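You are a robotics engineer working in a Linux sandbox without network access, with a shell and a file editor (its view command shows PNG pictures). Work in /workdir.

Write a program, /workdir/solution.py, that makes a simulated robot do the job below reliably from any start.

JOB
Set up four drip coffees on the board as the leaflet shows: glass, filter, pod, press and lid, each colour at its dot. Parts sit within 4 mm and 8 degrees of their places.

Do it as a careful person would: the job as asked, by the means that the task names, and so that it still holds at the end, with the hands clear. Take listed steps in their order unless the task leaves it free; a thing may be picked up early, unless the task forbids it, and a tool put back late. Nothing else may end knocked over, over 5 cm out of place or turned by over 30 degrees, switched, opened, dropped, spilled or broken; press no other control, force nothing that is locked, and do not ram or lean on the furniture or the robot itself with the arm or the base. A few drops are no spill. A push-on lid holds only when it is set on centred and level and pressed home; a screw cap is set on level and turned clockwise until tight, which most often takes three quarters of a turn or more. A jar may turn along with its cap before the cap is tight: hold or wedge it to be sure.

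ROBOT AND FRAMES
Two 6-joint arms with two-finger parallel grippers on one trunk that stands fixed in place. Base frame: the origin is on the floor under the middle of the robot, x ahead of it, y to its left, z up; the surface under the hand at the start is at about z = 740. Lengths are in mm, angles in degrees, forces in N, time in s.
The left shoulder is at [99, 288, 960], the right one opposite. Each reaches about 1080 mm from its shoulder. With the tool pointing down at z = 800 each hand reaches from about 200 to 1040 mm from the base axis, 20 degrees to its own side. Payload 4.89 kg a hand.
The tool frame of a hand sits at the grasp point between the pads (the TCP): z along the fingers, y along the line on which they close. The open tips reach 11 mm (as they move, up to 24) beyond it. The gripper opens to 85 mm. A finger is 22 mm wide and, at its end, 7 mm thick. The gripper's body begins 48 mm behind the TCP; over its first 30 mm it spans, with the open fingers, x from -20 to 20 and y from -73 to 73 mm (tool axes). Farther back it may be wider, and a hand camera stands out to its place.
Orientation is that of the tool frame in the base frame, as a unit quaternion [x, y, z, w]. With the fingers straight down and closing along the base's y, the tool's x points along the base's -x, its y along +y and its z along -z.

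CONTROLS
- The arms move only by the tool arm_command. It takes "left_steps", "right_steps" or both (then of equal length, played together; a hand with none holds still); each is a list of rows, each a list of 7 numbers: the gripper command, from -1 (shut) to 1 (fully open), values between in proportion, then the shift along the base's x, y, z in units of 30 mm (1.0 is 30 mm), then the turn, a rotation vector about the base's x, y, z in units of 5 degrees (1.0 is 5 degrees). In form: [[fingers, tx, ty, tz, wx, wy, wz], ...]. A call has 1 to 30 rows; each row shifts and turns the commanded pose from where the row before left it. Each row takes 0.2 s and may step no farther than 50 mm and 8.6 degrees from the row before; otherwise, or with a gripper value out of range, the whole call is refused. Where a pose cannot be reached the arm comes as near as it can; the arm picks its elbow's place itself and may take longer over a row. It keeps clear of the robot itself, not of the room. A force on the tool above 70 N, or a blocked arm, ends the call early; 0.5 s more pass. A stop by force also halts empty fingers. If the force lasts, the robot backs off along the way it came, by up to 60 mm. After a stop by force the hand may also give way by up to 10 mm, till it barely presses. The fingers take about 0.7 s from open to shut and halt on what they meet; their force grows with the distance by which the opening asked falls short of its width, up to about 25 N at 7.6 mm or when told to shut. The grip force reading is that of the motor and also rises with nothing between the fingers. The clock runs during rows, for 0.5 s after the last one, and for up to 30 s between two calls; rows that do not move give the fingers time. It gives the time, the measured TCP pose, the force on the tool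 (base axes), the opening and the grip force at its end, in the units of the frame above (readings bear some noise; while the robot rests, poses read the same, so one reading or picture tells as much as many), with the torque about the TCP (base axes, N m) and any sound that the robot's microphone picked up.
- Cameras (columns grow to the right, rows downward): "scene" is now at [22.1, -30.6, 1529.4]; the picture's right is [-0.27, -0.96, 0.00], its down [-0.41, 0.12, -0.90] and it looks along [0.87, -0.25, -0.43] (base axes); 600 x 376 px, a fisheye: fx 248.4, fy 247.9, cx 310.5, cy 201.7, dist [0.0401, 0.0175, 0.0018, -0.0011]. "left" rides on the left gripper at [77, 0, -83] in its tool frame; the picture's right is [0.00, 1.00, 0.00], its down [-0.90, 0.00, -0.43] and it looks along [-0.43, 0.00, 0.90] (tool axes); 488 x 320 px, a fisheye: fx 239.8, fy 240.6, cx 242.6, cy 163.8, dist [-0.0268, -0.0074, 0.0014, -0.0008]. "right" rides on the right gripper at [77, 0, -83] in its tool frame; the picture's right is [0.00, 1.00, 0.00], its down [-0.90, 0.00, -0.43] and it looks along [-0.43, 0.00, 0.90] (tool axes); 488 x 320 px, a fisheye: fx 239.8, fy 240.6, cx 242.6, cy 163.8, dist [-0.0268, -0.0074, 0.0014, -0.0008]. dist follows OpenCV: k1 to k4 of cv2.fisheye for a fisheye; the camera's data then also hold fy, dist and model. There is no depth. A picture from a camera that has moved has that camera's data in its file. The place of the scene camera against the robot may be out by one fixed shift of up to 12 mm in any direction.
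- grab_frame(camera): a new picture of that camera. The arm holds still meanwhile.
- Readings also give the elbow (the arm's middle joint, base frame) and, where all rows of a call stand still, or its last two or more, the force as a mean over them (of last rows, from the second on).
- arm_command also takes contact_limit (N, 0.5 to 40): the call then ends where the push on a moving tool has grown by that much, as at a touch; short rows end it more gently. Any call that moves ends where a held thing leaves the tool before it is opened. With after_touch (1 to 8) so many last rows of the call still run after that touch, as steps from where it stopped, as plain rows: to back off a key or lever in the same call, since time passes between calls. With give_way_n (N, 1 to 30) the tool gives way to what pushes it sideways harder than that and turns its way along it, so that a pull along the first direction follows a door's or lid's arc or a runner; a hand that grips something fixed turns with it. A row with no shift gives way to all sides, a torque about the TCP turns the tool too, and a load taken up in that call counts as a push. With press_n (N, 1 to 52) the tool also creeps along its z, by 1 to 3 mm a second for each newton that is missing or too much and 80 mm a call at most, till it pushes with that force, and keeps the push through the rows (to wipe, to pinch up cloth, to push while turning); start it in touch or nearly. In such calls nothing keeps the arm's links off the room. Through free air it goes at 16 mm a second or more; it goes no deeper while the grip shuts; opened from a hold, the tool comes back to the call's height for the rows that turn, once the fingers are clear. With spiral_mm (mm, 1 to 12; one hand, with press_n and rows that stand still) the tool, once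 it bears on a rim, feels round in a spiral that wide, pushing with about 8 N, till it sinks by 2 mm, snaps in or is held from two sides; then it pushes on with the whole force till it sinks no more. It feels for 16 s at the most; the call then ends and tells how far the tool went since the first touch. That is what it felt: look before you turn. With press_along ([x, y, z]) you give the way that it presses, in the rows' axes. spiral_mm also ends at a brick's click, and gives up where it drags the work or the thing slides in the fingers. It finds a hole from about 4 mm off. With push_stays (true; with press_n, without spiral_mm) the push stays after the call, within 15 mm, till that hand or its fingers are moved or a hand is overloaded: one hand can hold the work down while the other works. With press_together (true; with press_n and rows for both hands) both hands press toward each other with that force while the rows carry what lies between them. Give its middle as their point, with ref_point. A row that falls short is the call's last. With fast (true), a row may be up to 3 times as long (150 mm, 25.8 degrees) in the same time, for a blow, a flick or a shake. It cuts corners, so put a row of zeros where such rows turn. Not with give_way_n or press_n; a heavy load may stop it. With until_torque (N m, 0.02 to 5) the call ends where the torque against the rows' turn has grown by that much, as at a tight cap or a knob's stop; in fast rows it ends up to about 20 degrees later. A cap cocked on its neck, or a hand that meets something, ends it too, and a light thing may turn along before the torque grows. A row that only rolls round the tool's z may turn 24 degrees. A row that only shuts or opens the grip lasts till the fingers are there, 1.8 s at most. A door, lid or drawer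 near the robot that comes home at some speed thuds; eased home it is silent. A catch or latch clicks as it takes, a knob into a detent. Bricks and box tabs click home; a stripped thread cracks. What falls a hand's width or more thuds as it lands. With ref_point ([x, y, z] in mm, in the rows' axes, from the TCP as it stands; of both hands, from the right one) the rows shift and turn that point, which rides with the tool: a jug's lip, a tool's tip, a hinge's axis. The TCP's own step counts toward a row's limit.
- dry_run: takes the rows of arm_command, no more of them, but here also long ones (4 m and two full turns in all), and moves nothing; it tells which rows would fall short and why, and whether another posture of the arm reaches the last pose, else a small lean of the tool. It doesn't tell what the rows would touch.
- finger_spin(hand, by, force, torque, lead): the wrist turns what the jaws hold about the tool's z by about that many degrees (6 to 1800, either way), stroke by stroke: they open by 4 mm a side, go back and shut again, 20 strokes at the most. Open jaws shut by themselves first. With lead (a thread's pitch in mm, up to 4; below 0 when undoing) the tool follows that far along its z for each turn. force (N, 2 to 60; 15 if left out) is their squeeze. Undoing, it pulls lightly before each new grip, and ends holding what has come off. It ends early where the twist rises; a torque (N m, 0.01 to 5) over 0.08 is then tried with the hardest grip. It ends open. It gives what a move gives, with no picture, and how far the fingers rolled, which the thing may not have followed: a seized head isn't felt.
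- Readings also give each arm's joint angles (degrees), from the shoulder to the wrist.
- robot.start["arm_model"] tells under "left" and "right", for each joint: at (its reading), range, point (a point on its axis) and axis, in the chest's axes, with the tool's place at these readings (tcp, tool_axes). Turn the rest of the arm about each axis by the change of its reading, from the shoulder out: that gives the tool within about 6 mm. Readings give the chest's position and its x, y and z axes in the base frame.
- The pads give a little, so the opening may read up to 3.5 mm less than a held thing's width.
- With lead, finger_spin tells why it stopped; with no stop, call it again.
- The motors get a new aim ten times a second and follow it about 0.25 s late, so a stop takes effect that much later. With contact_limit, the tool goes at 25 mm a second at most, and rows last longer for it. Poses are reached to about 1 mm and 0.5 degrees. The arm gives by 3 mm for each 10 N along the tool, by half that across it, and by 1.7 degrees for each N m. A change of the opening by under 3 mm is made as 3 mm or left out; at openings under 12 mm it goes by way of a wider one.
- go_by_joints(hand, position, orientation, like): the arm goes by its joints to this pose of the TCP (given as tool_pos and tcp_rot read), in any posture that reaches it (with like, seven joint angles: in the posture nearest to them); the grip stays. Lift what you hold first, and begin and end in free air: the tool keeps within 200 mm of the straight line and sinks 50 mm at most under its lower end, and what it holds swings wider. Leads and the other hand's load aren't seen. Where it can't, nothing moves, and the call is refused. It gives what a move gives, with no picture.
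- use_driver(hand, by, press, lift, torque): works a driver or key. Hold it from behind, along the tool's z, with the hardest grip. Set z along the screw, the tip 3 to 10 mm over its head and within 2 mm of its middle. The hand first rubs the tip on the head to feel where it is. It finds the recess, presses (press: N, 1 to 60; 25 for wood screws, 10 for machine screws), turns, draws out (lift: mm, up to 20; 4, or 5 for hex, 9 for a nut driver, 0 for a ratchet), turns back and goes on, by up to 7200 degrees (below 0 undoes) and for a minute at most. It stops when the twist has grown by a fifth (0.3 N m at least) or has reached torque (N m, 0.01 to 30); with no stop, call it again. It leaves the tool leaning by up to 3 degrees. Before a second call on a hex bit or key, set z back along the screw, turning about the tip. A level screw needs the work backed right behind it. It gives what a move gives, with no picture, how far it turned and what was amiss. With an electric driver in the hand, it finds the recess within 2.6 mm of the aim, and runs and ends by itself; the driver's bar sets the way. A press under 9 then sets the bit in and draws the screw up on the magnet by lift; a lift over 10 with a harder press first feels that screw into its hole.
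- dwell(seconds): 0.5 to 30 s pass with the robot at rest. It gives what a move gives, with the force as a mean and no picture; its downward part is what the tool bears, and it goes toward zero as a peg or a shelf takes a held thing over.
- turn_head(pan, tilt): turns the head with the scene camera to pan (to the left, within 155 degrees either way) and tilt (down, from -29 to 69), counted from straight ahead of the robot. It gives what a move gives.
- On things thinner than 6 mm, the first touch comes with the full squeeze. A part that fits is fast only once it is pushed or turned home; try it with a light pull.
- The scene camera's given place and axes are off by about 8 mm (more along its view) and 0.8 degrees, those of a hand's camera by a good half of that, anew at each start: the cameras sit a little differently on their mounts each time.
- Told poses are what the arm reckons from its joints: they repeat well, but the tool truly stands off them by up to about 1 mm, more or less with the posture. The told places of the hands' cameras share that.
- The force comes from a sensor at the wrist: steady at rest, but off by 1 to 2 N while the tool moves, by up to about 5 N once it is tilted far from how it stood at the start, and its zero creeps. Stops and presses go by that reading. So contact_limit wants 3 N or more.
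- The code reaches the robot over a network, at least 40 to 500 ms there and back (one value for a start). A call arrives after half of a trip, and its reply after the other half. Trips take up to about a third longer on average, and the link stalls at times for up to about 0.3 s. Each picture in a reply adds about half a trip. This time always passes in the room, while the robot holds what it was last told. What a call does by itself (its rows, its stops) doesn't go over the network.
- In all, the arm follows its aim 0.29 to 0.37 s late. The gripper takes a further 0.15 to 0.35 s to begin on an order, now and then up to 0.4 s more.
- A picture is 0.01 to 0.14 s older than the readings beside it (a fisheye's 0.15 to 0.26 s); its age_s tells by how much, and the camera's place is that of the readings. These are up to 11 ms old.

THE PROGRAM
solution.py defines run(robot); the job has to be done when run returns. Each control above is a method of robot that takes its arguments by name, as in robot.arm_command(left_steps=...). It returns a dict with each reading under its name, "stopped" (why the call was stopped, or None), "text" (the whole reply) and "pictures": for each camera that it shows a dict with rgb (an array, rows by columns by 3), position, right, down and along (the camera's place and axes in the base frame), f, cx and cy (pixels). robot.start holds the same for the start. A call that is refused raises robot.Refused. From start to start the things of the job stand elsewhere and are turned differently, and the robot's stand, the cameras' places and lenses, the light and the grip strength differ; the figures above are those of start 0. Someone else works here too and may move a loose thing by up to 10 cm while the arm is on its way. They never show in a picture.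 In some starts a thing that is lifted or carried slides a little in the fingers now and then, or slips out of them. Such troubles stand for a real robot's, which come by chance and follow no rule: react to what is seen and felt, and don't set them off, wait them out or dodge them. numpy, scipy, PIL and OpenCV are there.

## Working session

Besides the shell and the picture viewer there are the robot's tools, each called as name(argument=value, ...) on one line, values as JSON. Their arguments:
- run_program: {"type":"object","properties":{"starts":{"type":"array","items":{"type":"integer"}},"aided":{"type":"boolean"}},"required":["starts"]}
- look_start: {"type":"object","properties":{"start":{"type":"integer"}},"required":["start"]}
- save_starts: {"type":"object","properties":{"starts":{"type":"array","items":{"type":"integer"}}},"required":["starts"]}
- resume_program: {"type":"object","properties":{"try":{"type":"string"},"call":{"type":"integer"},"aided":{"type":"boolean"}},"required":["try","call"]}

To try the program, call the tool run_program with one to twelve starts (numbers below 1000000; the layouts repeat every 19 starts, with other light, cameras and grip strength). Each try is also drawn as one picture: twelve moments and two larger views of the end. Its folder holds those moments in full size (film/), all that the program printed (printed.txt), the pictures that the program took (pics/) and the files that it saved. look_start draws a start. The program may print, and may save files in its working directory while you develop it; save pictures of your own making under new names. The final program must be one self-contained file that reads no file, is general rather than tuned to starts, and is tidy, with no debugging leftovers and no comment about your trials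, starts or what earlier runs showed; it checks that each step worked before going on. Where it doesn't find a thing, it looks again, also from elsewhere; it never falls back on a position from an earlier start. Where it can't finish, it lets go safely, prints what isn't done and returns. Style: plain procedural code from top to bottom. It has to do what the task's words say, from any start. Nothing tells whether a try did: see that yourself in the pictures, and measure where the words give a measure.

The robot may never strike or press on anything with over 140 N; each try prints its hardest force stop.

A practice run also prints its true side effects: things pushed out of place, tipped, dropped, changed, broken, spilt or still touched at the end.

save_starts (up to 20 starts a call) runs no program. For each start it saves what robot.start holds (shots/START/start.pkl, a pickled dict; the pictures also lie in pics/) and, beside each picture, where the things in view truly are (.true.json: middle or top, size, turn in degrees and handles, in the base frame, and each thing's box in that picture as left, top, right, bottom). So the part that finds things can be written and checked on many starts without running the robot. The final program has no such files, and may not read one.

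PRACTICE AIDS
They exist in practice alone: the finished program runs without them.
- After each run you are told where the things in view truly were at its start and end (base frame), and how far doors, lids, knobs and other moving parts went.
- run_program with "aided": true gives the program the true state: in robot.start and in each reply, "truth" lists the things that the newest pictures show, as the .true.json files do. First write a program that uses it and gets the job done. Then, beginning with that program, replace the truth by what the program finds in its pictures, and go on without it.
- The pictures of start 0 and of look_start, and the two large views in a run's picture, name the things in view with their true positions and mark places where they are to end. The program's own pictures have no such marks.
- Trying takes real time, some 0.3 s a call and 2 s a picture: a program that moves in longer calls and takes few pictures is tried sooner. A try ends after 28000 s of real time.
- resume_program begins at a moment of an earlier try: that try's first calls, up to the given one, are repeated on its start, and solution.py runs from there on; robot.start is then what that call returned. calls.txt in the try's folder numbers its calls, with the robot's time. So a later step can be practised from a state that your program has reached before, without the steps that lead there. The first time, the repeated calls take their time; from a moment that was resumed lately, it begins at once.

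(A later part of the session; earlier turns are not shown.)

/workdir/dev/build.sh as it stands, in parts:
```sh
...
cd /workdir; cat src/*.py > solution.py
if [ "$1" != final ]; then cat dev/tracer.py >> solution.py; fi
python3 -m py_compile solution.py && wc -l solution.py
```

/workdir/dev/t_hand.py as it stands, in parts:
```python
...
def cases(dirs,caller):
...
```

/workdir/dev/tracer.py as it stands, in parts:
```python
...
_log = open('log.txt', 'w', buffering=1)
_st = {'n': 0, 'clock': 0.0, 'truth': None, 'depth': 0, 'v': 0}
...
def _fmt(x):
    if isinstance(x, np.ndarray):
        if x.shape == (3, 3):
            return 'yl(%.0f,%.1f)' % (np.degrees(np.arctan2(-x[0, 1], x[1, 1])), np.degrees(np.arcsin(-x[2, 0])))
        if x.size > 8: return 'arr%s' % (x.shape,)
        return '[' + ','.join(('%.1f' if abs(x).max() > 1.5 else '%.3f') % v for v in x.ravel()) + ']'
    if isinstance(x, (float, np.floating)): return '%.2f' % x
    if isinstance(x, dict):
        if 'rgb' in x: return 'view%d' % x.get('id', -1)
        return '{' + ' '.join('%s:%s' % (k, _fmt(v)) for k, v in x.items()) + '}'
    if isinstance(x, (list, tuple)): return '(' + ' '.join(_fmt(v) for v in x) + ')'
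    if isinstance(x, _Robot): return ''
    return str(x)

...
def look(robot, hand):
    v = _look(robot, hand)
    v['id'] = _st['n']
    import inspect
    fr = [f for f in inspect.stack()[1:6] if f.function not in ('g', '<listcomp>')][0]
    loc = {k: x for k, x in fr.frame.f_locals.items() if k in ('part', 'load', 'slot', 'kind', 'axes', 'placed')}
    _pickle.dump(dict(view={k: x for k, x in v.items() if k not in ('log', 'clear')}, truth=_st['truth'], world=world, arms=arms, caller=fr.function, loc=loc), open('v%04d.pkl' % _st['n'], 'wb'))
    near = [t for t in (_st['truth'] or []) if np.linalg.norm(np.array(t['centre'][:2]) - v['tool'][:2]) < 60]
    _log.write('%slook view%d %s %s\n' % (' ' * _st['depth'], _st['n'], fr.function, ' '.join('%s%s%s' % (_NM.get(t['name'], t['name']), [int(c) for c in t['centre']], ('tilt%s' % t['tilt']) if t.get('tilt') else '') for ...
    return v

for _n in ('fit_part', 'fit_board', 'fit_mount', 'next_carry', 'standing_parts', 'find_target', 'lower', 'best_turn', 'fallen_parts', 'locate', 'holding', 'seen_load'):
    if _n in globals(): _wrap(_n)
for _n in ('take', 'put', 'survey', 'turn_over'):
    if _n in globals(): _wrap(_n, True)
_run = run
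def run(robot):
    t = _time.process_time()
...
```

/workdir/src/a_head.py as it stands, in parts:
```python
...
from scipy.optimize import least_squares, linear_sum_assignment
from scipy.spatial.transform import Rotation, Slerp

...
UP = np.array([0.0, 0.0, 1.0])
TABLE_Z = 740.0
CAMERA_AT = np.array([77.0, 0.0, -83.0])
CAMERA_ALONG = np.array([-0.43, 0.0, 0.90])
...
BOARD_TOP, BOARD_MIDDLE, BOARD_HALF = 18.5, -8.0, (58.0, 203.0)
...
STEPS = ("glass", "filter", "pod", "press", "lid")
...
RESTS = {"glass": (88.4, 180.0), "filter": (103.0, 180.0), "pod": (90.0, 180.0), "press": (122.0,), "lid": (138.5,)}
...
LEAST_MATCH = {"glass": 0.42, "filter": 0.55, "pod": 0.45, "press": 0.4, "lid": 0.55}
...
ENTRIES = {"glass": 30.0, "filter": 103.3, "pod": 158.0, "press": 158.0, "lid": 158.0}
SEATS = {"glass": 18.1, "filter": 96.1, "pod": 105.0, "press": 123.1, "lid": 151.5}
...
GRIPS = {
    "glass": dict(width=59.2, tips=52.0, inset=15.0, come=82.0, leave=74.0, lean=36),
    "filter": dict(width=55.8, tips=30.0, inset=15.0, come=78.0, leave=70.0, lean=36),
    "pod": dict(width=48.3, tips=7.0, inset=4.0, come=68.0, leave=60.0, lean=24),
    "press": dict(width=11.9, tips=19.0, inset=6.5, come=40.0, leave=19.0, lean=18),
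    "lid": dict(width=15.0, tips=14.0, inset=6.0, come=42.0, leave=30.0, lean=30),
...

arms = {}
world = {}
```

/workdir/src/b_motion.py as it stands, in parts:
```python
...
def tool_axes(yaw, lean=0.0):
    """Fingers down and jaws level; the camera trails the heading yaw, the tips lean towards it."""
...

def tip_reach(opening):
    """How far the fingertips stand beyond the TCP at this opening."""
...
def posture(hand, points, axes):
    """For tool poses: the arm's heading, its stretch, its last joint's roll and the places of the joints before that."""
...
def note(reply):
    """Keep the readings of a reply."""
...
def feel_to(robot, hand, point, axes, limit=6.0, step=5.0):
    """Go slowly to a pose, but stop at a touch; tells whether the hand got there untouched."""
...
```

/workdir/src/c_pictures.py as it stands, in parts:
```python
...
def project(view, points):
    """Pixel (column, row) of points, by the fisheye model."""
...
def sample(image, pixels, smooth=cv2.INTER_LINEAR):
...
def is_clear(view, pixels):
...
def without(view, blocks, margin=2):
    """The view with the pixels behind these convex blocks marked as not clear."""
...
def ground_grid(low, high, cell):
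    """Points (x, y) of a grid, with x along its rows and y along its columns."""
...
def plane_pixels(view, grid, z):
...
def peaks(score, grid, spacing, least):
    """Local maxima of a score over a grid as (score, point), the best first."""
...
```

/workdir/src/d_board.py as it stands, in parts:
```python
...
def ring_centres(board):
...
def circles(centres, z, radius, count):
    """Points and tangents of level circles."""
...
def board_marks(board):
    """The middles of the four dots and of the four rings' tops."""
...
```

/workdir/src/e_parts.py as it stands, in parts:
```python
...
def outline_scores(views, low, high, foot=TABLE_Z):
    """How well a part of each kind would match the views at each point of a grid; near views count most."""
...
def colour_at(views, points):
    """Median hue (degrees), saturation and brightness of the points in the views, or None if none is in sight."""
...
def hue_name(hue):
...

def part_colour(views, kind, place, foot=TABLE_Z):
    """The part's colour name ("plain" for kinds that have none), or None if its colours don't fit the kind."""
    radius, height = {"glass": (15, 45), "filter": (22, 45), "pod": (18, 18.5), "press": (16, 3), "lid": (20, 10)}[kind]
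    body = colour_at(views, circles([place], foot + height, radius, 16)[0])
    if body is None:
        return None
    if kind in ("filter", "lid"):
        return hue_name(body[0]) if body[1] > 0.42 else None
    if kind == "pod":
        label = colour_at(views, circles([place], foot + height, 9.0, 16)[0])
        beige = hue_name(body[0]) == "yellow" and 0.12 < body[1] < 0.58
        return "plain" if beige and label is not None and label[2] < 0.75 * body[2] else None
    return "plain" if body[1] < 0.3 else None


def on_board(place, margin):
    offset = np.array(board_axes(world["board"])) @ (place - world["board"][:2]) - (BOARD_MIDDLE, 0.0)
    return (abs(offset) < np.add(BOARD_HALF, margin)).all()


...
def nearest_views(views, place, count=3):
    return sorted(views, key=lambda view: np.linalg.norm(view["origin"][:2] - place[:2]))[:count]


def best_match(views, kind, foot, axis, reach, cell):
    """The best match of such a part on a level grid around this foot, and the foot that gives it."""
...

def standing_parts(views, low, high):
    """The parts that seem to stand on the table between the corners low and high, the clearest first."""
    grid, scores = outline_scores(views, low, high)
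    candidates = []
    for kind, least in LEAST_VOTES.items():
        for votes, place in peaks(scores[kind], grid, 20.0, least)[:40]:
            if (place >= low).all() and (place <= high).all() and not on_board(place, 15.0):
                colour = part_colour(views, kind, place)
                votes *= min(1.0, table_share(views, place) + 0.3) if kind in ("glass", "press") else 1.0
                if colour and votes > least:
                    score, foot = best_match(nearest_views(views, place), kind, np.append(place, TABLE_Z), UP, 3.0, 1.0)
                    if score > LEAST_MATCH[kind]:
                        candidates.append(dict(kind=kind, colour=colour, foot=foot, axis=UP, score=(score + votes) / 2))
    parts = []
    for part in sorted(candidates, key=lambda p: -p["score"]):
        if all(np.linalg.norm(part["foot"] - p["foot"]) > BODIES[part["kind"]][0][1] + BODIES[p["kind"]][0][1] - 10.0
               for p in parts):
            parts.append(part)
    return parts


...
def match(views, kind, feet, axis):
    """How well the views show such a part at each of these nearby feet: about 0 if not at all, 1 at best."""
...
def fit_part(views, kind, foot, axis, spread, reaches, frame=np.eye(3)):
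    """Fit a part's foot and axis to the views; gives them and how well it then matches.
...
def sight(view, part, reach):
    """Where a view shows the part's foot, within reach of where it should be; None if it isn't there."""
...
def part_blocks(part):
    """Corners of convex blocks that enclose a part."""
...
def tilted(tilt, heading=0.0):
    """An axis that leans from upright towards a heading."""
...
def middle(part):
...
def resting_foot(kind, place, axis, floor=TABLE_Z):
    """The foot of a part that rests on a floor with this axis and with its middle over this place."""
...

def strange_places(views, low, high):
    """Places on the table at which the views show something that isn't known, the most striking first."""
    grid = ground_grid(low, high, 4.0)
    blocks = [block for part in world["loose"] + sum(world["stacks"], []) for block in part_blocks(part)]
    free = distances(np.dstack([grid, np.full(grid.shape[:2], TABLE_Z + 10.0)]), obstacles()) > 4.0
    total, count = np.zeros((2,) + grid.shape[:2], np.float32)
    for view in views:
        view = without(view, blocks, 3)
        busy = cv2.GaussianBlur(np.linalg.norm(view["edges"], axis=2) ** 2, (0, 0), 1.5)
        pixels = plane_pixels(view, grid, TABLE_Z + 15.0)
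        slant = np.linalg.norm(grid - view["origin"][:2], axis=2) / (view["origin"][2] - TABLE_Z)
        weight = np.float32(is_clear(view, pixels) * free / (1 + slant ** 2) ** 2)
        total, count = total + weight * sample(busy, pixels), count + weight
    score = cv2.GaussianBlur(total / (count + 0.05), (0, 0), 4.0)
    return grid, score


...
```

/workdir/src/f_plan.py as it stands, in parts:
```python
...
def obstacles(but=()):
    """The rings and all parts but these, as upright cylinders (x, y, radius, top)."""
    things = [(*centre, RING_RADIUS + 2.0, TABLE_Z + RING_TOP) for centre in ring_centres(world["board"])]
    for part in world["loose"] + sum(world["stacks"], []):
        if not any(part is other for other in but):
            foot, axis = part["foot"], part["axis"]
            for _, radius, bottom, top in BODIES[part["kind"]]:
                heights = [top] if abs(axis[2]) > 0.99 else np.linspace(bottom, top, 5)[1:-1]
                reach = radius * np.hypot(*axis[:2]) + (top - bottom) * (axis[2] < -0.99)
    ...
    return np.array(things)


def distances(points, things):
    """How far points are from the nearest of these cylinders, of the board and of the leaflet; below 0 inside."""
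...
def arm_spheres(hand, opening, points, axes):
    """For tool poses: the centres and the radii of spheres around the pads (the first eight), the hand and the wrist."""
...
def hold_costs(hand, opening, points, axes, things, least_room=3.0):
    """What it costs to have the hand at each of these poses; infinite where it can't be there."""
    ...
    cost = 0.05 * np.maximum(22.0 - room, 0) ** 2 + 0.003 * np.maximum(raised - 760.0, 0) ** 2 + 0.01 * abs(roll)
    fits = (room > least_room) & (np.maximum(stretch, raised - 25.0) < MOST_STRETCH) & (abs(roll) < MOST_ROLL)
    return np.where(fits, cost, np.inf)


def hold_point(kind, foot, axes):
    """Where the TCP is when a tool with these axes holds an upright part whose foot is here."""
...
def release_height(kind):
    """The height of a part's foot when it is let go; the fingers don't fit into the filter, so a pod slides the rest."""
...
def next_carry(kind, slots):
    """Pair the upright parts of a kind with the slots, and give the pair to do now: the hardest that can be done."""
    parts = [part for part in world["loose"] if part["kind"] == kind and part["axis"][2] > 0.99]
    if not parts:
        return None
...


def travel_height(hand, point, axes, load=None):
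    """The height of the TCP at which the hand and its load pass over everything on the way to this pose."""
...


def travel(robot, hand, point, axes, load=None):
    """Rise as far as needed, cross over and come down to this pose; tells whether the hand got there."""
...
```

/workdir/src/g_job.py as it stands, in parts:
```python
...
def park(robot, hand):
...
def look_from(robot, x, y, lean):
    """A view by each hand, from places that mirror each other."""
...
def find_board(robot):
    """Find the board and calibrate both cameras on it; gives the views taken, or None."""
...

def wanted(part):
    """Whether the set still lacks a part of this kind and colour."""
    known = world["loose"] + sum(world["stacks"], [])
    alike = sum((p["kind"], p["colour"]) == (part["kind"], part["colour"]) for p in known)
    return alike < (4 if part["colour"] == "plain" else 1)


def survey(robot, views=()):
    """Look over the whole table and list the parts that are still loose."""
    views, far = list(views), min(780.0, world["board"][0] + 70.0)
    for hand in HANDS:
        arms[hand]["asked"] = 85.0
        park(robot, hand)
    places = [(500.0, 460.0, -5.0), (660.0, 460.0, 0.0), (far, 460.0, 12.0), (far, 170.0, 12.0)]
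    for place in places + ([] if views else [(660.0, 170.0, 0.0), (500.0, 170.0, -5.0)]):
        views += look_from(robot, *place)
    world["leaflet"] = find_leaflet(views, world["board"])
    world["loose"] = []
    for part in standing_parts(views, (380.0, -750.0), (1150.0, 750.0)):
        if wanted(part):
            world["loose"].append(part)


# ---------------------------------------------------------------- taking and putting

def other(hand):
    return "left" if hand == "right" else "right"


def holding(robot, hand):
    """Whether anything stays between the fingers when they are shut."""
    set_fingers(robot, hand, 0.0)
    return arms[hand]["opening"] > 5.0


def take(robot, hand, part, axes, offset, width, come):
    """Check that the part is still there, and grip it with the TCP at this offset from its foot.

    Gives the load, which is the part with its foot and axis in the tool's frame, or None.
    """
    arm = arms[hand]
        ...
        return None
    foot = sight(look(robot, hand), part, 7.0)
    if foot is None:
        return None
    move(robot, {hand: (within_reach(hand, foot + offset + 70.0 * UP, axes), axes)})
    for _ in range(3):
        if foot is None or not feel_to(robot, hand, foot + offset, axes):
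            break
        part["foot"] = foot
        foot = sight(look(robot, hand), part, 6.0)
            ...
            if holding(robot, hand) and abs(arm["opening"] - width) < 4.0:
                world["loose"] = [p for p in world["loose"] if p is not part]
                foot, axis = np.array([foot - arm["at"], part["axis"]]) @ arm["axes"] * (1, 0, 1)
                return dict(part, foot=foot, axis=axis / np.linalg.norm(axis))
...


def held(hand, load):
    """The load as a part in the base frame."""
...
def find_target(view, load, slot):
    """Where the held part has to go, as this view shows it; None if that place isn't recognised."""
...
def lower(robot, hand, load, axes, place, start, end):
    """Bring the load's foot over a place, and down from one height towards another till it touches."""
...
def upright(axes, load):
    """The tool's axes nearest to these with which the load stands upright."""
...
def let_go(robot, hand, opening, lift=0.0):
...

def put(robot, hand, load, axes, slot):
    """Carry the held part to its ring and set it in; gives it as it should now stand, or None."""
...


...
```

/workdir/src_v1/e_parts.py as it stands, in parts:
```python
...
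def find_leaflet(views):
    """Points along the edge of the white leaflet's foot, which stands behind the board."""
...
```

View /workdir/view/a.png

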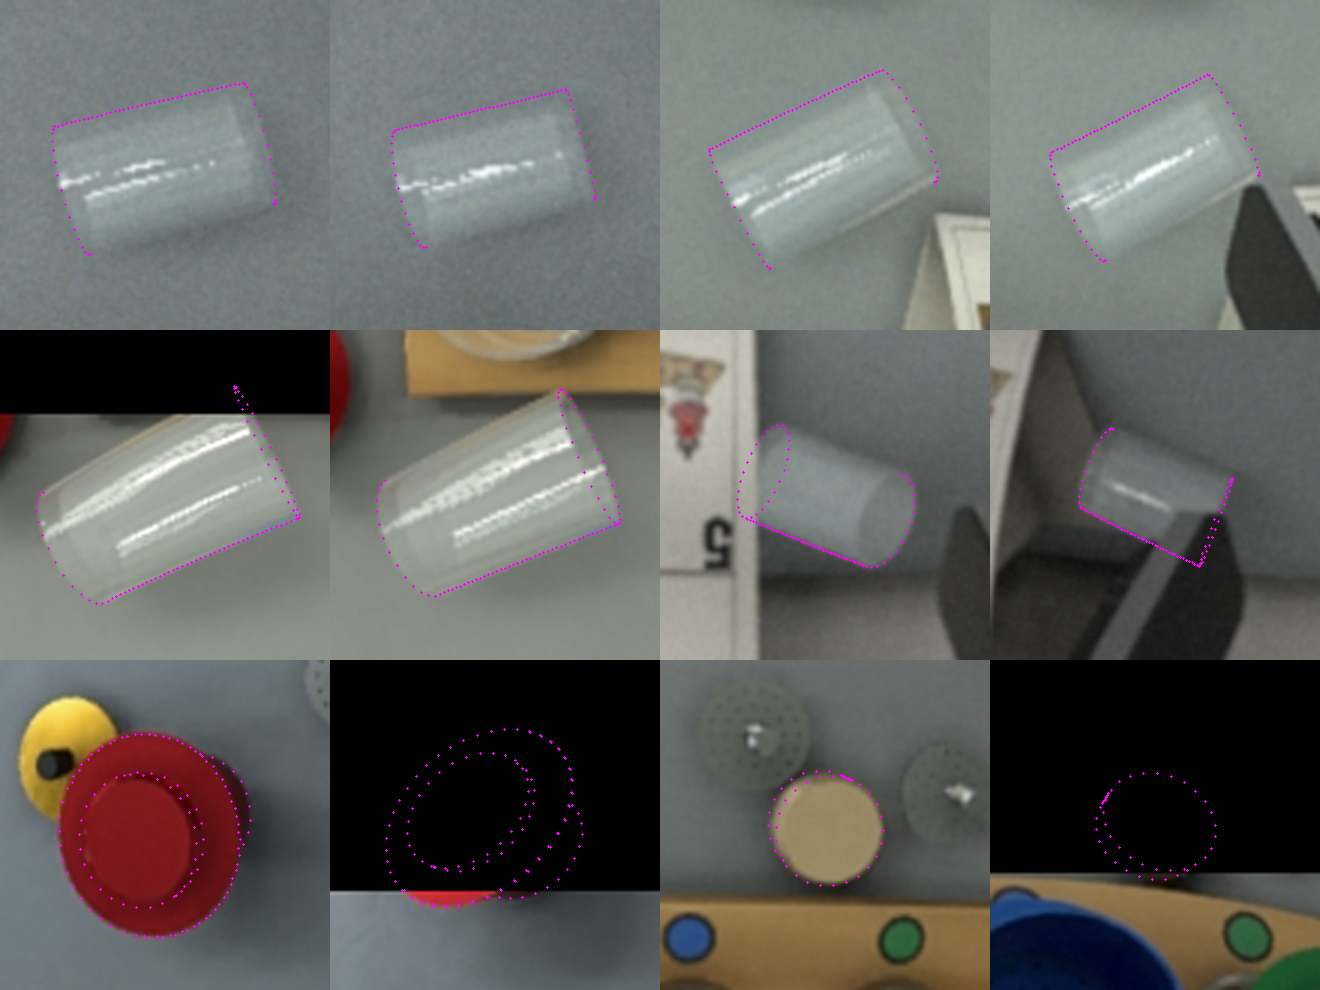

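```bash
cd /workdir && python3 - <<'E'
p='src/a_head.py'; s=open(p).read()
s=s.replace('''
arms = {}
''','''# A fallen part is held across its axis: the height over its foot and the width there,
# for a hand that comes from its top and for one that comes from its foot.
SIDE_GRIPS = {
    "glass": ((55.0, 58.5), (30.0, 57.0)),
    "filter": ((40.0, 55.8), (7.6, 81.2)),
    "pod": ((10.0, 47.5), (6.0, 47.8)),
    "press": ((2.5, 48.5), (2.5, 48.5)),
    "lid": ((8.0, 59.4), (8.0, 59.4)),
}
# The greatest tilt from which it settles upright when it is let go on the table.
SAFE_TILTS = {"glass": 8.0, "filter": 18.0, "pod": 45.0, "press": 50.0, "lid": 54.0}

arms = {}
''')
s=s.replace('''TABLE_Z = 740.0
''','''TABLE_Z, TABLE_AREA = 740.0, ((380.0, -750.0), (1150.0, 750.0))
''')
s=s.replace("from scipy.spatial.transform","from scipy.spatial import Delaunay\nfrom scipy.spatial.transform")
open(p,'w').write(s)

p='src/e_parts.py'; s=open(p).read()
i=s.index('def strange_places')
s=s[:i]+'''def known_parts():
    return world["loose"] + sum(world["stacks"], [])


def detail_map(views):
    """A grid over the table, and how much fine detail the views show on it apart from the known parts."""
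    grid = ground_grid(*TABLE_AREA, 2.0)
    blocks = [block for part in known_parts() for block in part_blocks(part)]
    total, count = np.zeros((2,) + grid.shape[:2], np.float32)
    for view in views:
        image = cv2.GaussianBlur(view["log"], (0, 0), 1.0)
        detail = ((image - cv2.GaussianBlur(image, (0, 0), 2.5)) ** 2).sum(2)
        pixels = plane_pixels(view, grid, TABLE_Z + 20.0)
        slant = np.linalg.norm(grid - view["origin"][:2], axis=2) / (view["origin"][2] - TABLE_Z)
        weight = is_clear(without(view, blocks, 3), pixels) / (1 + slant ** 2) ** 2
        total += weight * sample(cv2.GaussianBlur(detail / (detail + 0.0016), (0, 0), 1.0), pixels)
        count += weight
    return grid, total / (count + 0.02)


def changed_places(views):
    """Places at which the views show something new that is no known part, the most striking first."""
    grid, detail = detail_map(views)
    gain = np.maximum(detail - cv2.dilate(world["background"], np.ones((3, 3), np.uint8)), 0.0)
    return [place for _, place in peaks(cv2.GaussianBlur(gain, (0, 0), 9.0), grid, 36.0, 0.05)[:10]]


def ways_of_lying(views, kind, place, reach, floor):
    """Fits of a part of this kind near a place, in each of the ways that it can rest on this floor."""
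    for tilt in (0.0, *RESTS[kind]):
        axes = [tilted(tilt, heading) for heading in range(0, 360, 10 if 0.0 < tilt < 180.0 else 360)]
        rough = [(*best_match(views, kind, resting_foot(kind, place, axis, floor), axis, reach, 3.0), axis)
                 for axis in axes]
        for _, foot, axis in sorted(rough, key=lambda fit: -fit[0])[:4]:
            foot, axis, score = fit_part(views, kind, foot, axis, (3, 3, 0, 0, 0, 5), (4, 3, 2))
            yield dict(kind=kind, foot=foot, axis=axis, score=score)


def identify(views, kinds, place, reach):
    """The part of one of these kinds that best explains what the views show near a place, or None."""
    floors = [TABLE_Z] * (not on_board(place, -10.0)) + [TABLE_Z + BOARD_TOP] * on_board(place, 10.0)
    fits = [fit for kind, floor in itertools.product(kinds, floors) for fit in ways_of_lying(views, kind, place, reach, floor)]
    for fit in sorted(fits, key=lambda fit: -fit["score"]):
        colour = part_colour(views, fit)
        if colour and fit["score"] > 0.35:
            return dict(fit, colour=colour)
    return None
'''
a=s.index('def part_colour'); b=s.index('def on_board')
s=s[:a]+'''def part_colour(views, part):
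    """The part's colour name ("plain" for kinds that have none), or None if its colours don't fit the kind."""
    def ring(radius, height):
        centre = part["foot"] + height * part["axis"]
        return colour_at(views, circles([centre[:2]], centre[2], radius, 16)[0])

    kind, stands = part["kind"], part["axis"][2] > 0.9
    radius, height = {"glass": (15, 45), "filter": (22, 45), "pod": (18, 18.5), "press": (16, 3), "lid": (20, 10)}[kind]
    body = ring(radius, height) if stands else ring(6.0, SIDE_GRIPS[kind][0][0])
    if body is None:
        return None
    if kind in ("filter", "lid"):
        return hue_name(body[0]) if body[1] > 0.42 else None
    if kind == "pod":
        label = ring(9.0, height)
        beige = hue_name(body[0]) == "yellow" and 0.12 < body[1] < 0.58
        return "plain" if beige and (not stands or label is not None and label[2] < 0.75 * body[2]) else None
    return "plain" if body[1] < 0.3 else None


'''+s[b:]
s=s.replace('''                colour = part_colour(views, kind, place)
''','''                colour = part_colour(views, dict(kind=kind, foot=np.append(place, TABLE_Z), axis=UP))
''')
s=s.replace('''def standing_parts(views, low, high):
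    """The parts that seem to stand on the table between the corners low and high, the clearest first."""
    grid, scores = outline_scores(views, low, high)
''','''def standing_parts(views):
    """The parts that seem to stand on the table, the clearest first."""
    low, high = TABLE_AREA
    grid, scores = outline_scores(views, low, high)
''')
s=s.replace('''    return sorted(views, key=lambda view: np.linalg.norm(view["origin"][:2] - place[:2]))[:count]
''','''    """The views that have this place in sight from nearest by."""
    point = np.append(place[:2], TABLE_Z)[None]
    in_view = [view for view in views if is_clear(view, project(view, point))[0]] or views
    return sorted(in_view, key=lambda view: np.linalg.norm(view["origin"][:2] - place[:2]))[:count]
''')
open(p,'w').write(s)

p='src/f_plan.py'; s=open(p).read()
s=s.replace('for part in world["loose"] + sum(world["stacks"], []):','for part in known_parts():')
s=s.replace('''    fits = (room''','''    for point, jaws in world["bumps"]:
        cost += 40.0 * (np.linalg.norm(points - point, axis=1) < 20.0) * (abs(axes[..., 1] @ jaws) > 0.94)
    fits = (room''')
s=s.replace('part["axis"][2] > 0.99]','part["axis"][2] > 0.9]')
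a=s.index('def travel_height')
s=s[:a]+'''def free_places(part, count=10):
    """Places in the area where the parts stood at first that have the most room for this part."""
    places = ground_grid(*TABLE_AREA, 20.0).reshape(-1, 2)
    places = places[world["area"].find_simplex(places) >= 0]
    rooms = distances(np.column_stack([places, np.full(len(places), TABLE_Z)]), obstacles([part]))
    chosen = []
    for place in places[np.argsort(-rooms)[:max((rooms > 70.0).sum(), 1)]]:
        if len(chosen) < count and all(np.linalg.norm(place - other) > 55.0 for other in chosen):
            chosen.append(place)
    return chosen


def side_load(part, tilt, lean, inset):
    """The part as the load of a hand at this lean that grips it while it is tilted along the hand's heading."""
    kind, axes, axis = part["kind"], tool_axes(0.0, lean), tilted(tilt)
    if tilt == 0.0:
        offset, width = hold_point(kind, 0.0, axes), GRIPS[kind]["width"]
    else:
        height, width = SIDE_GRIPS[kind][int(axes[:, 2] @ axis > 0.0)]
        offset = height * axis - (tip_reach(width) - inset) * axes[:, 2]
    return dict(part, foot=-offset @ axes, axis=axis @ axes, width=width)


def load_costs(hand, load, feet, axes, things, spare):
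    """What it costs to be round the load with its foot at these places, the jaws wider than it by spare."""
    points = feet - axes @ load["foot"]
    lowest = points[:, 2] + tip_reach(load["width"]) * axes[:, 2, 2] - 11.0 * abs(axes[:, 2, 0])
    costs = hold_costs(hand, min(load["width"] + spare, 85.0), points, axes, things, -2.0)
    return np.where(lowest > TABLE_Z + 2.5, costs + 10.0 * (axes[:, 2, 0] / 0.8) ** 2, np.inf)


def side_takes(part, things):
    """All ways to take a part with level jaws, as (cost, hand, axes, spare, load, tilt plus lean)."""
    axis = part["axis"]
    tilt, heading = np.degrees([np.arccos(np.clip(axis[2], -1.0, 1.0)), np.arctan2(axis[1], axis[0])])
    if abs(axis[2]) > 0.9:
        sides = [(180.0 * (axis[2] < 0), np.arange(-180.0, 180.0, 15.0))]
    else:
        sides = [(tilt, np.array([heading])), (-tilt, np.array([heading + 180.0]))]
    for hand, (tilt, yaws), lean in itertools.product(HANDS, sides, range(-54, 55, 6)):
        if tilt != 0.0 or abs(lean) <= GRIPS[part["kind"]]["lean"]:
            axes, takes = tool_axes(yaws[:, None], lean), []
            for inset, spare, extra in ((13.0, 20.0, 0.0), (6.0, 20.0, 4.0), (6.0, 9.0, 10.0)):
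                load = side_load(part, tilt, lean, inset)
                costs = load_costs(hand, load, part["foot"], axes, things, spare) + extra
                takes.append((costs.min(), hand, axes[costs.argmin()], spare, load, tilt + lean))
            yield min(takes, key=lambda take: take[0])


def best_turn(part):
    """The best way to take a part and set it down where there is room: upright if one grip can do that, else on its side."""
    kind, things = part["kind"], obstacles([part])
    places, yaws = map(np.array, zip(*itertools.product(free_places(part), np.arange(-180.0, 180.0, 15.0))))
    options, best = [], None
    for take, lean in itertools.product(side_takes(part, things), range(-54, 55, 6)):
        tilt = (take[5] - lean + 180.0) % 360.0 - 180.0
        if abs(tilt) <= SAFE_TILTS[kind]:
            options.append((take[0] + 8.0 * (tilt / SAFE_TILTS[kind]) ** 2, take, lean, tilt))
        elif abs(abs(tilt) - RESTS[kind][0]) <= 3.0 and part["axis"][2] < 0.9:
            options.append((take[0] + 50.0, take, lean, tilt))
    for cost, (_, hand, take_axes, spare, load, _), lean, tilt in sorted(options, key=lambda option: option[0]):
        if cost >= (best["cost"] if best else np.inf):
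            break
        axes = tool_axes(yaws[:, None], lean)
        feet = np.array([resting_foot(kind, place, axis) for place, axis in zip(places, axes @ load["axis"])])
        costs = cost + load_costs(hand, load, feet, axes, things, 14.0)
        if abs(tilt) > SAFE_TILTS[kind]:
            costs += np.min([load_costs(other, side_load(part, side * abs(tilt), -42.0 * side, 6.0), feet,
                                        tool_axes(yaws[:, None] + 180.0 * (side * tilt < 0), -42.0 * side), things, 20.0)
                             for other in HANDS for side in (-1, 1)], 0)
        if costs.min() < (best["cost"] if best else np.inf):
            best = dict(cost=costs.min(), hand=hand, part=part, take=take_axes, offset=-take_axes @ load["foot"],
                        width=load["width"], spare=spare, put=axes[costs.argmin()], place=places[costs.argmin()])
    return best


def next_turn(kind):
    """How to set a loose part of this kind upright in the open, or else how to get its nearest neighbours out of the way."""
    for part in (part for part in world["loose"] if part["kind"] == kind):
        for near in sorted(world["loose"], key=lambda other: np.linalg.norm(middle(other) - middle(part)))[:4]:
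            turn = best_turn(near) if np.linalg.norm(middle(near) - middle(part)) < 130.0 else None
            if turn:
                return turn
    return None


def viewpoints(point, count):
    """The best poses, as (hand, TCP, axes), from which to see a point from close by and from different sides."""
    things, yaws, options, chosen = obstacles(), np.arange(-180.0, 180.0, 15.0), [], []
    for hand, distance, lean in itertools.product(HANDS, (165.0, 200.0, 240.0, 290.0), (0.0, 15.0, 30.0)):
        axes = tool_axes(yaws[:, None], lean)
        points = point - axes @ (CAMERA_AT + distance * np.array([-0.3, 0.0, 0.954]))
        costs = hold_costs(hand, 85.0, points, axes, things, 15.0) + 0.1 * distance + 0.2 * lean
        options += [(cost, hand, at, frame) for cost, at, frame in zip(costs, points, axes) if cost < np.inf]
    while options and len(chosen) < count:
        chosen.append(min(options, key=lambda option: option[0])[1:])
        options = [(cost + 15.0 * (hand != chosen[-1][0]), hand, at, frame) for cost, hand, at, frame in options
                   if frame[:, 1] @ chosen[-1][2][:, 1] < 0.3]
    return chosen


'''+s[a:]
open(p,'w').write(s)

p='src/g_job.py'; s=open(p).read()
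a=s.index('def wanted'); b=s.index('# ---------------------------------------------------------------- taking')
s=s[:a]+'''def wanted(part):
    """Whether the set still lacks a part of this kind and colour, and no known part is in its place."""
    alike = sum((p["kind"], p["colour"]) == (part["kind"], part["colour"]) for p in known_parts())
    apart = all(np.linalg.norm(middle(p) - middle(part)) > 25.0 for p in world["loose"])
    return apart and alike < (4 if part["colour"] == "plain" else 1)


def lacking():
    return [kind for kind in STEPS if sum(part["kind"] == kind for part in known_parts()) < 4]


def forget(part):
    world["loose"] = [other for other in world["loose"] if other is not part]


def look_over(robot, shift=0.0):
    """Views of the whole table."""
    far = min(780.0, world["board"][0] + 70.0)
    for hand in HANDS:
        arms[hand]["asked"] = 85.0
        park(robot, hand)
    places = ((500.0, 460.0, -5.0), (660.0, 460.0, 0.0), (far, 460.0, 12.0),
              (far, 170.0, 12.0), (660.0, 170.0, 0.0), (500.0, 170.0, -5.0))
    return [view for x, y, lean in places for view in look_from(robot, x - 0.5 * shift, y + shift, lean)]


def look_closely(robot, point):
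    """Views of a point from close by and from different sides."""
    views = []
    for hand, at, axes in viewpoints(point, 2):
        arms[hand]["asked"] = 85.0
        park(robot, other(hand))
        travel(robot, hand, at, axes)
        views.append(look(robot, hand))
    return views


def examine(robot, part):
    """Go and see how a part really lies, and list it as loose if it is there; tells whether it is."""
    world["loose"].append(part)
    views = look_closely(robot, middle(part))
    forget(part)
    seen = identify(views, [part["kind"]], middle(part)[:2], 18.0) if views else None
    if seen and seen["score"] > LEAST_MATCH[seen["kind"]] and wanted(seen):
        world["loose"].append(seen)
        return True
    return False


def find_lacking(robot, views, places):
    """Search these places, and those where parts seem to stand, for the parts that are lacking."""
    for place in places + [part["foot"][:2] for part in standing_parts(views) if wanted(part)][:6]:
        if lacking() and all(np.linalg.norm(middle(part)[:2] - place) > 20.0 for part in world["loose"]):
            blocks = [block for part in known_parts() for block in part_blocks(part)]
            part = identify([without(view, blocks) for view in nearest_views(views, place)], lacking(), place, 36.0)
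            if part and wanted(part):
                examine(robot, part)


def still_there(views, part):
    near = nearest_views(views, part["foot"])
    return best_match(near, part["kind"], part["foot"], part["axis"], 2.0, 1.0)[0] > LEAST_MATCH[part["kind"]]


def first_survey(robot, close_views):
    """Find the leaflet and the parts, and keep how the table looks without the parts."""
    views = look_over(robot)
    world["leaflet"] = find_leaflet(views, world["board"])
    for part in standing_parts(views + close_views):
        if wanted(part):
            world["loose"].append(part)
    world["background"] = detail_map(views)[1]
    world["area"] = Delaunay([part["foot"][:2] for part in world["loose"][:16]] + list(board_marks(world["board"])[:, :2]))
    if lacking():
        find_lacking(robot, views + look_over(robot, 110.0), [])


def survey(robot):
    """Look over the table again: keep the parts that are still in their places, and search for the others."""
    views = look_over(robot)
    world["loose"] = [part for part in world["loose"] if still_there(views, part)]
    for slot, stack in enumerate(world["stacks"]):
        if stack and not still_there(views, stack[-1]):
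            inspect(robot, slot)
    if lacking():
        find_lacking(robot, views, changed_places(views))
    if lacking():
        find_lacking(robot, look_over(robot, 110.0), changed_places(views))


def inspect(robot, slot):
    """Look closely at a ring: what sits well stays on its stack, what sits askew counts as loose, the rest is gone."""
    stack = world["stacks"][slot]
    views = look_closely(robot, middle(stack[-1]))
    while stack:
        part = stack.pop()
        foot, axis, score = fit_seat(views, part)
        seen = dict(part, foot=foot, axis=axis)
        if score > LEAST_MATCH[part["kind"]] and part_colour(views, seen) == part["colour"]:
            if part["kind"] == "pod" or np.linalg.norm(foot - part["foot"]) < 4.0 and axis[2] > 0.993:
                stack.append(part)
            else:
                world["loose"].append(seen)
            return


'''+s[b:]
s=s.replace('''        if foot is None or not feel_to(robot, hand, foot + offset, axes):
            break
''','''        if foot is None:
            break
        if not feel_to(robot, hand, foot + offset, axes):
            world["bumps"].append((foot + offset, axes[:, 1]))
            break
''')
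s=s.replace('''                world["loose"] = [p for p in world["loose"] if p is not part]
''','')
s=s.replace('''    foot = sight(look(robot, hand), part, 7.0)
''','''    forget(part)
    foot = sight(look(robot, hand), part, 7.0)
''')
a=s.index('def put(')
s=s[:a]+'''def set_down(robot, hand, load, axes, place, opening):
    """Set the held part down with its middle over this place, and let go; gives it as it should now lie."""
    axis = axes @ load["axis"]
    foot = resting_foot(load["kind"], place, axis)
    if not lower(robot, hand, load, axes, foot[:2], foot[2] + 20.0, foot[2] - 8.0) and holding(robot, hand):
        point, axes = arms[hand]["aim"]
        feel_to(robot, hand, point + (foot[2] - held(hand, load)["foot"][2]) * UP, axes, 4.0)
    let_go(robot, hand, opening)
    return dict(load, foot=foot, axis=axis)


def put(robot, hand, load, axes, slot):
    """Carry the held part to its ring and set it in; gives it as it should now stand, or None."""
    kind = load["kind"]
    entry, rest = TABLE_Z + ENTRIES[kind], TABLE_Z + release_height(kind)
    for attempt in range(3):
        point = np.append(ring_centres(world["board"])[slot], entry) - axes @ load["foot"]
        back = (max(travel_height(hand, point, axes, load) - point[2], 45.0) + 10.0 * attempt) / axes[2, 2]
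        if travel(robot, hand, point + back * axes[:, 2], axes, load):
            view = look(robot, hand)
            check_load(view, load)
            place = find_target(view, load, slot)
            if place is not None and lower(robot, hand, load, upright(axes, load), place, entry + 15.0, rest - 5.0):
                placed = dict(load, foot=np.append(place, TABLE_Z + SEATS[kind]), axis=UP)
                if arms[hand]["opening"] < 5.0:
                    let_go(robot, hand, 0.0)
                    return placed
                if held(hand, load)["foot"][2] - rest < (3.5 if attempt < 2 else 10.0):
                    let_go(robot, hand, GRIPS[kind]["leave"], 1.5 if kind == "pod" else 0.0)
                    return placed
        if not holding(robot, hand):
            break
    return None


def carry_out(robot, carry):
    """Take a part, set it in at its ring and see that it sits there; tells whether it does."""
    hand, part, slot = carry["hand"], carry["part"], carry["slot"]
    kind, grip, stack = part["kind"], GRIPS[part["kind"]], world["stacks"][slot]
    load = take(robot, hand, part, carry["take"], hold_point(kind, 0.0, carry["take"]), grip["width"], grip["come"])
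    if load is None:
        return False
    placed = put(robot, hand, load, carry["put"], slot)
    if placed is None:
        if holding(robot, hand):
            set_down(robot, hand, load, upright(carry["take"], load), part["foot"][:2], grip["leave"])
        return False
    stack.append(placed)
    view = look(robot, hand)
    foot = sight(view, placed, 6.0)
    if foot is None or np.linalg.norm(foot - placed["foot"]) > 4.0 or part_colour([view], placed) != part["colour"]:
        inspect(robot, slot)
    return len(stack) > STEPS.index(kind)


def turn_over(robot, turn):
    """Take a part, set it down as planned and see how it then lies; tells whether it is found there."""
    hand, width = turn["hand"], turn["width"]
    load = take(robot, hand, turn["part"], turn["take"], turn["offset"], width, min(width + turn["spare"], 85.0))
    if load is None:
        return False
    return examine(robot, set_down(robot, hand, load, turn["put"], turn["place"], min(width + 14.0, 85.0)))


# ---------------------------------------------------------------- the job

def advance(robot, kind):
    """Set one part of this kind in its place, or else make one ready for that; tells whether it went as planned."""
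    carry = next_carry(kind, [slot for slot, stack in enumerate(world["stacks"]) if len(stack) == STEPS.index(kind)])
    if carry:
        return carry_out(robot, carry)
    turn = next_turn(kind)
    return bool(turn) and turn_over(robot, turn)


def steps_left():
    return STEPS[min(len(stack) for stack in world["stacks"]):]


def do_job(robot):
    views = find_board(robot)
    if views is None:
        print("The board was not found.")
        return
    first_survey(robot, views[-4:])
    setbacks = 0
    for _ in range(60):
        if not steps_left() or setbacks == 10:
            break
        if not advance(robot, steps_left()[0]):
            setbacks += 1
            survey(robot)
    for hand in HANDS:
        park(robot, hand)


def run(robot):
    world.update(loose=[], stacks=[[], [], [], []], bumps=[])
    arms.update({hand: {"mount": np.zeros(6), "asked": 85.0} for hand in HANDS})
    note(robot.start)
    for arm in arms.values():
        arm["aim"] = arm["at"], arm["axes"]
    do_job(robot)
    if steps_left():
        print("Not done:", ", ".join(steps_left()))
'''
s=s.replace('''def inspect(robot, slot):''','''def fit_seat(views, part):
    """Fit a part that should sit at its seat, but may sit higher and askew; gives its foot, its axis and the match."""
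    kind, seat = part["kind"], part["foot"]
    fits = []
    for rise in np.linspace(0.0, ENTRIES[kind] - SEATS[kind], 4):
        foot = best_match(views, kind, seat + rise * UP, UP, 10.0, 2.0)[1]
        fits.append(fit_part(views, kind, foot, UP, (3, 3, 3, 4, 4, 0), (6, 4, 3, 2)))
    foot, axis, score = fit_part(views, kind, seat, UP, (3, 3, 0, 0, 0, 0), (4, 3, 2))
    askew = max(fits, key=lambda fit: fit[2])
    return askew if askew[2] > score + 0.1 else (foot, axis, score)


def inspect(robot, slot):''')
open(p,'w').write(s)

p='dev/tracer.py'; s=open(p).read()
s=s.replace("import inspect\n","import inspect as _insp\n").replace("inspect.stack()","_insp.stack()")
s=s.replace("('fit_part', 'fit_board', 'fit_mount', 'next_carry', 'standing_parts', 'find_target', 'lower', 'best_turn', 'fallen_parts', 'locate', 'holding', 'seen_load')","('sight', 'fit_seat', 'fit_board', 'fit_mount', 'next_carry', 'find_target', 'lower', 'best_turn', 'identify', 'changed_places', 'holding', 'lacking_')")
s=s.replace("('take', 'put', 'survey', 'turn_over')","('take', 'put', 'survey', 'turn_over', 'examine', 'inspect', 'find_lacking', 'set_down')")
s=s.replace("if k not in ('log', 'clear')}, truth=_st['truth'], world=world,","if k not in ('log', 'clear', 'edges')}, truth=_st['truth'], world={k: x for k, x in world.items() if k not in ('background',)},")
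s=s.replace("'axes', 'placed')}","'axes', 'placed', 'point')}")
s=s.replace("    if isinstance(x, (list, tuple)): return","    if isinstance(x, list) and len(x) > 4 and isinstance(x[0], dict) and 'rgb' in x[0]: return 'views%d..%d' % (x[0]['id'], x[-1]['id'])\n    if isinstance(x, (list, tuple)): return")
s=s.replace("< 60]","< 75]")
s=s.replace("_run = run\n","""_cl = check_load
def check_load(view, load):
    a = held(view['hand'], load); _cl(view, load); b = held(view['hand'], load)
    _log.write('%scheck_load d%s axis%s\\n' % (' ' * _st['depth'], _fmt(b['foot'] - a['foot'] + 1e-9), _fmt(b['axis'])))
_run = run
""")
open(p,'w').write(s)
E
cat > dev/t_turn.py <<'E'
exec(open('/workdir/dev/common.py').read())
def yl(a): return int(round(np.degrees(np.arctan2(-a[0,1],a[1,1])))),int(round(np.degrees(np.arcsin(-a[2,0]))))
def show(t):
    if not t: return 'NONE'
    ax=t['put']@(t['part']['axis']@t['take'])
    return '%s %s c%.0f take%s put%s tilt%.0f at%s sp%.0f'%(t['part']['kind'],t['hand'][0],t['cost'],yl(t['take']),yl(t['put']),np.degrees(np.arccos(ax[2])),t['place'].astype(int).tolist(),t['spare'])
P={'009_start119':((853,-440),88.4,-73),'009_start120':((849,-374),88.4,-59),'009_start121':((747,-216),88.4,113),'008_start110':((1028,242),88.4,62),'009_start113':((547,-299),180,0),'009_start118':((552,-87),180,0)}
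if __name__=='__main__':
  for d,(V,W,A,k) in pickle.load(open('/tmp/cases.pkl','rb')).items():
    world.update(W,bumps=[]);arms.update(A)
    pl,ti,he=P[d];ax=tilted(ti,he)
    world['loose']=[p for p in world['loose'] if p['score']>0.55 and np.linalg.norm(p['foot'][:2]-pl)>30]
    world['area']=Delaunay([p['foot'][:2] for p in world['loose']]+[(950,-400),(950,300)])
    part=dict(kind=k,colour='plain',foot=resting_foot(k,np.array(pl,float),ax),axis=ax);world['loose'].append(part)
    for i in range(3):
        t0=time.time();t=best_turn(part);print(d,'%.1fs'%(time.time()-t0),show(t),[(h[0],yl(a)) for h,_,a in viewpoints(middle(part),2)])
        if not t: break
        ax=t['put']@(part['axis']@t['take']);part.update(axis=ax,foot=resting_foot(k,t['place'],ax))
        if ax[2]>0.55: break
E
dev/build.sh && python3 dev/t_turn.py
```

```text
1552 solution.py
009_start119 0.3s glass r c20 take(-73, -30) put(-15, 54) tilt4 at[800, -370] sp20 [('r', (-15, 0)), ('r', (60, 0))]
009_start120 0.3s glass r c24 take(-59, -30) put(0, 54) tilt4 at[780, -290] sp20 [('r', (0, 0)), ('r', (-75, 0))]
009_start121 1.7s glass r c69 take(-67, -6) put(-60, -6) tilt88 at[840, -430] sp20 [('r', (0, 0)), ('r', (-75, 0))]
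009_start121 0.6s glass r c17 take(-60, 36) put(-75, -54) tilt2 at[780, -410] sp20 [('r', (-15, 0)), ('r', (60, 0))]
008_start110 0.1s NONE [('l', (-30, 30))]
009_start113 1.7s filter r c70 take(0, 54) put(0, -24) tilt102 at[740, -310] sp20 [('r', (0, 0)), ('r', (-75, 0))]
009_start113 0.3s filter r c18 take(0, 42) put(-60, -54) tilt6 at[740, -310] sp20 [('r', (0, 0)), ('r', (-150, 0))]
009_start118 0.2s NONE [('r', (135, 0)), ('r', (-135, 0))]
```

```bash
cd /workdir && cat > dev/t_turn2.py <<'E'
exec(open('/workdir/dev/t_turn.py').read().split('if __name__')[0])
C=pickle.load(open('/tmp/cases.pkl','rb'))
for d in ('008_start110','009_start118'):
    V,W,A,k=C[d];world.update(W,bumps=[]);arms.update(A)
    pl,ti,he=P[d];ax=tilted(ti,he)
    world['loose']=[p for p in world['loose'] if p['score']>0.55 and np.linalg.norm(p['foot'][:2]-pl)>30]
    part=dict(kind=k,colour='plain',foot=resting_foot(k,np.array(pl,float),ax),axis=ax);things=obstacles()
    print(d,world['leaflet'].round(2),world['board'].round(2),[(p['kind'],p['foot'][:2].tolist()) for p in world['loose'] if np.linalg.norm(p['foot'][:2]-pl)<130])
    hand='left' if pl[1]>0 else 'right'
    for tilt,yaw in ([(ti,he),(-ti,he+180)] if ti<180 else [(180,y) for y in (0,90,180,270)]):
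        for lean in range(-54,55,18):
            load=side_load(part,tilt,lean,6.0);axes=tool_axes(np.array([[yaw]],float),lean);pts=part['foot']-axes@load['foot']
            c,r=arm_spheres(hand,load['width']+9,pts,axes);room=(distances(c,things)-r)[0];fl=(c[0,:,2]-r-TABLE_Z)[8:]
            _,st,roll,_=posture(hand,pts,axes);ra=posture(hand,np.array([[*pts[0,:2],TABLE_Z+250]]),axes)[1]
            low=pts[:,2]+tip_reach(load['width'])*axes[:,2,2]-11*abs(axes[:,2,0])-TABLE_Z
            print(' yaw%d lean%d room%.0f(#%d) floor%.0f low%.1f st%.0f ra%.0f roll%.0f'%(yaw,lean,room.min(),room.argmin(),fl.min(),low[0],st[0],ra[0],roll[0]))
E
python3 dev/t_turn2.py; grep -n "MOST_STRETCH\|stretch" -r runs/004_start0/printed.txt runs/005_start0/printed.txt | head -3
```

```text
008_start110 [905.33 -17.64   0.  ] [653.33 -50.64  -0.  ] []
 yaw62 lean-54 room37(#2) floor31 low16.6 st985 ra1013 roll39
 yaw62 lean-36 room36(#2) floor52 low17.7 st945 ra979 roll51
 yaw62 lean-18 room3(#16) floor59 low19.9 st911 ra949 roll59
 yaw62 lean0 room-30(#16) floor61 low23.0 st881 ra920 roll64
 yaw62 lean18 room-46(#17) floor58 low19.2 st853 ra887 roll69
 yaw62 lean36 room-51(#13) floor45 low17.0 st840 ra865 roll70
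 yaw62 lean54 room-69(#12) floor4 low15.9 st839 ra848 roll69
 yaw242 lean-54 room-69(#12) floor30 low15.9 st839 ra848 roll-111
 yaw242 lean-36 room-51(#18) floor51 low17.0 st840 ra865 roll-110
 yaw242 lean-18 room-48(#18) floor58 low19.2 st853 ra887 roll-111
 yaw242 lean0 room1(#18) floor61 low23.0 st881 ra920 roll-116
 yaw242 lean18 room31(#18) floor59 low19.9 st911 ra949 roll-121
 yaw242 lean36 room36(#1) floor46 low17.7 st945 ra979 roll-129
 yaw242 lean54 room37(#1) floor5 low16.6 st985 ra1013 roll-141
009_start118 [ 9.045e+02 -6.588e+01  3.000e-02] [ 6.5304e+02  3.9000e-01 -0.0000e+00] []
 yaw0 lean-54 room-40(#13) floor16 low0.6 st704 ra748 roll-9
 yaw0 lean-36 room-28(#13) floor35 low1.7 st633 ra691 roll-14
 yaw0 lean-18 room-17(#18) floor42 low3.9 st556 ra624 roll-18
 yaw0 lean0 room8(#18) floor45 low7.0 st481 ra551 roll-21
 yaw0 lean18 room23(#0) floor42 low3.9 st417 ra477 roll-23
 yaw0 lean36 room24(#0) floor31 low1.7 st376 ra410 roll-23
 yaw0 lean54 room26(#0) floor-10 low0.6 st375 ra364 roll-20
 yaw90 lean-54 room-9(#4) floor16 low0.6 st643 ra685 roll38
 yaw90 lean-36 room-7(#4) floor35 low1.7 st586 ra641 roll51
 yaw90 lean-18 room-5(#4) floor42 low3.9 st532 ra596 roll61
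 yaw90 lean0 room-5(#4) floor45 low7.0 st481 ra551 roll69
 yaw90 lean18 room-5(#4) floor42 low3.9 st438 ra505 roll76
 yaw90 lean36 room-7(#4) floor31 low1.7 st407 ra462 roll83
 yaw90 lean54 room-9(#4) floor-10 low0.6 st393 ra427 roll92
 yaw180 lean-54 room26(#3) floor16 low0.6 st375 ra364 roll160
 yaw180 lean-36 room24(#3) floor35 low1.7 st376 ra410 roll157
 yaw180 lean-18 room19(#16) floor42 low3.9 st417 ra477 roll157
 yaw180 lean0 room-9(#16) floor45 low7.0 st481 ra551 roll159
 yaw180 lean18 room-27(#16) floor42 low3.9 st556 ra624 roll162
 yaw180 lean36 room-28(#13) floor31 low1.7 st633 ra691 roll166
 yaw180 lean54 room-40(#13) floor-10 low0.6 st704 ra748 roll171
 yaw270 lean-54 room-9(#5) floor16 low0.6 st393 ra427 roll-88
 yaw270 lean-36 room-7(#5) floor35 low1.7 st407 ra462 roll-97
 yaw270 lean-18 room-5(#5) floor42 low3.9 st438 ra505 roll-104
 yaw270 lean0 room-5(#5) floor45 low7.0 st481 ra551 roll-111
 yaw270 lean18 room-5(#5) floor42 low3.9 st532 ra596 roll-119
 yaw270 lean36 room-7(#5) floor31 low1.7 st586 ra641 roll-129
 yaw270 lean54 room-9(#5) floor-10 low0.6 st643 ra685 roll-142
```

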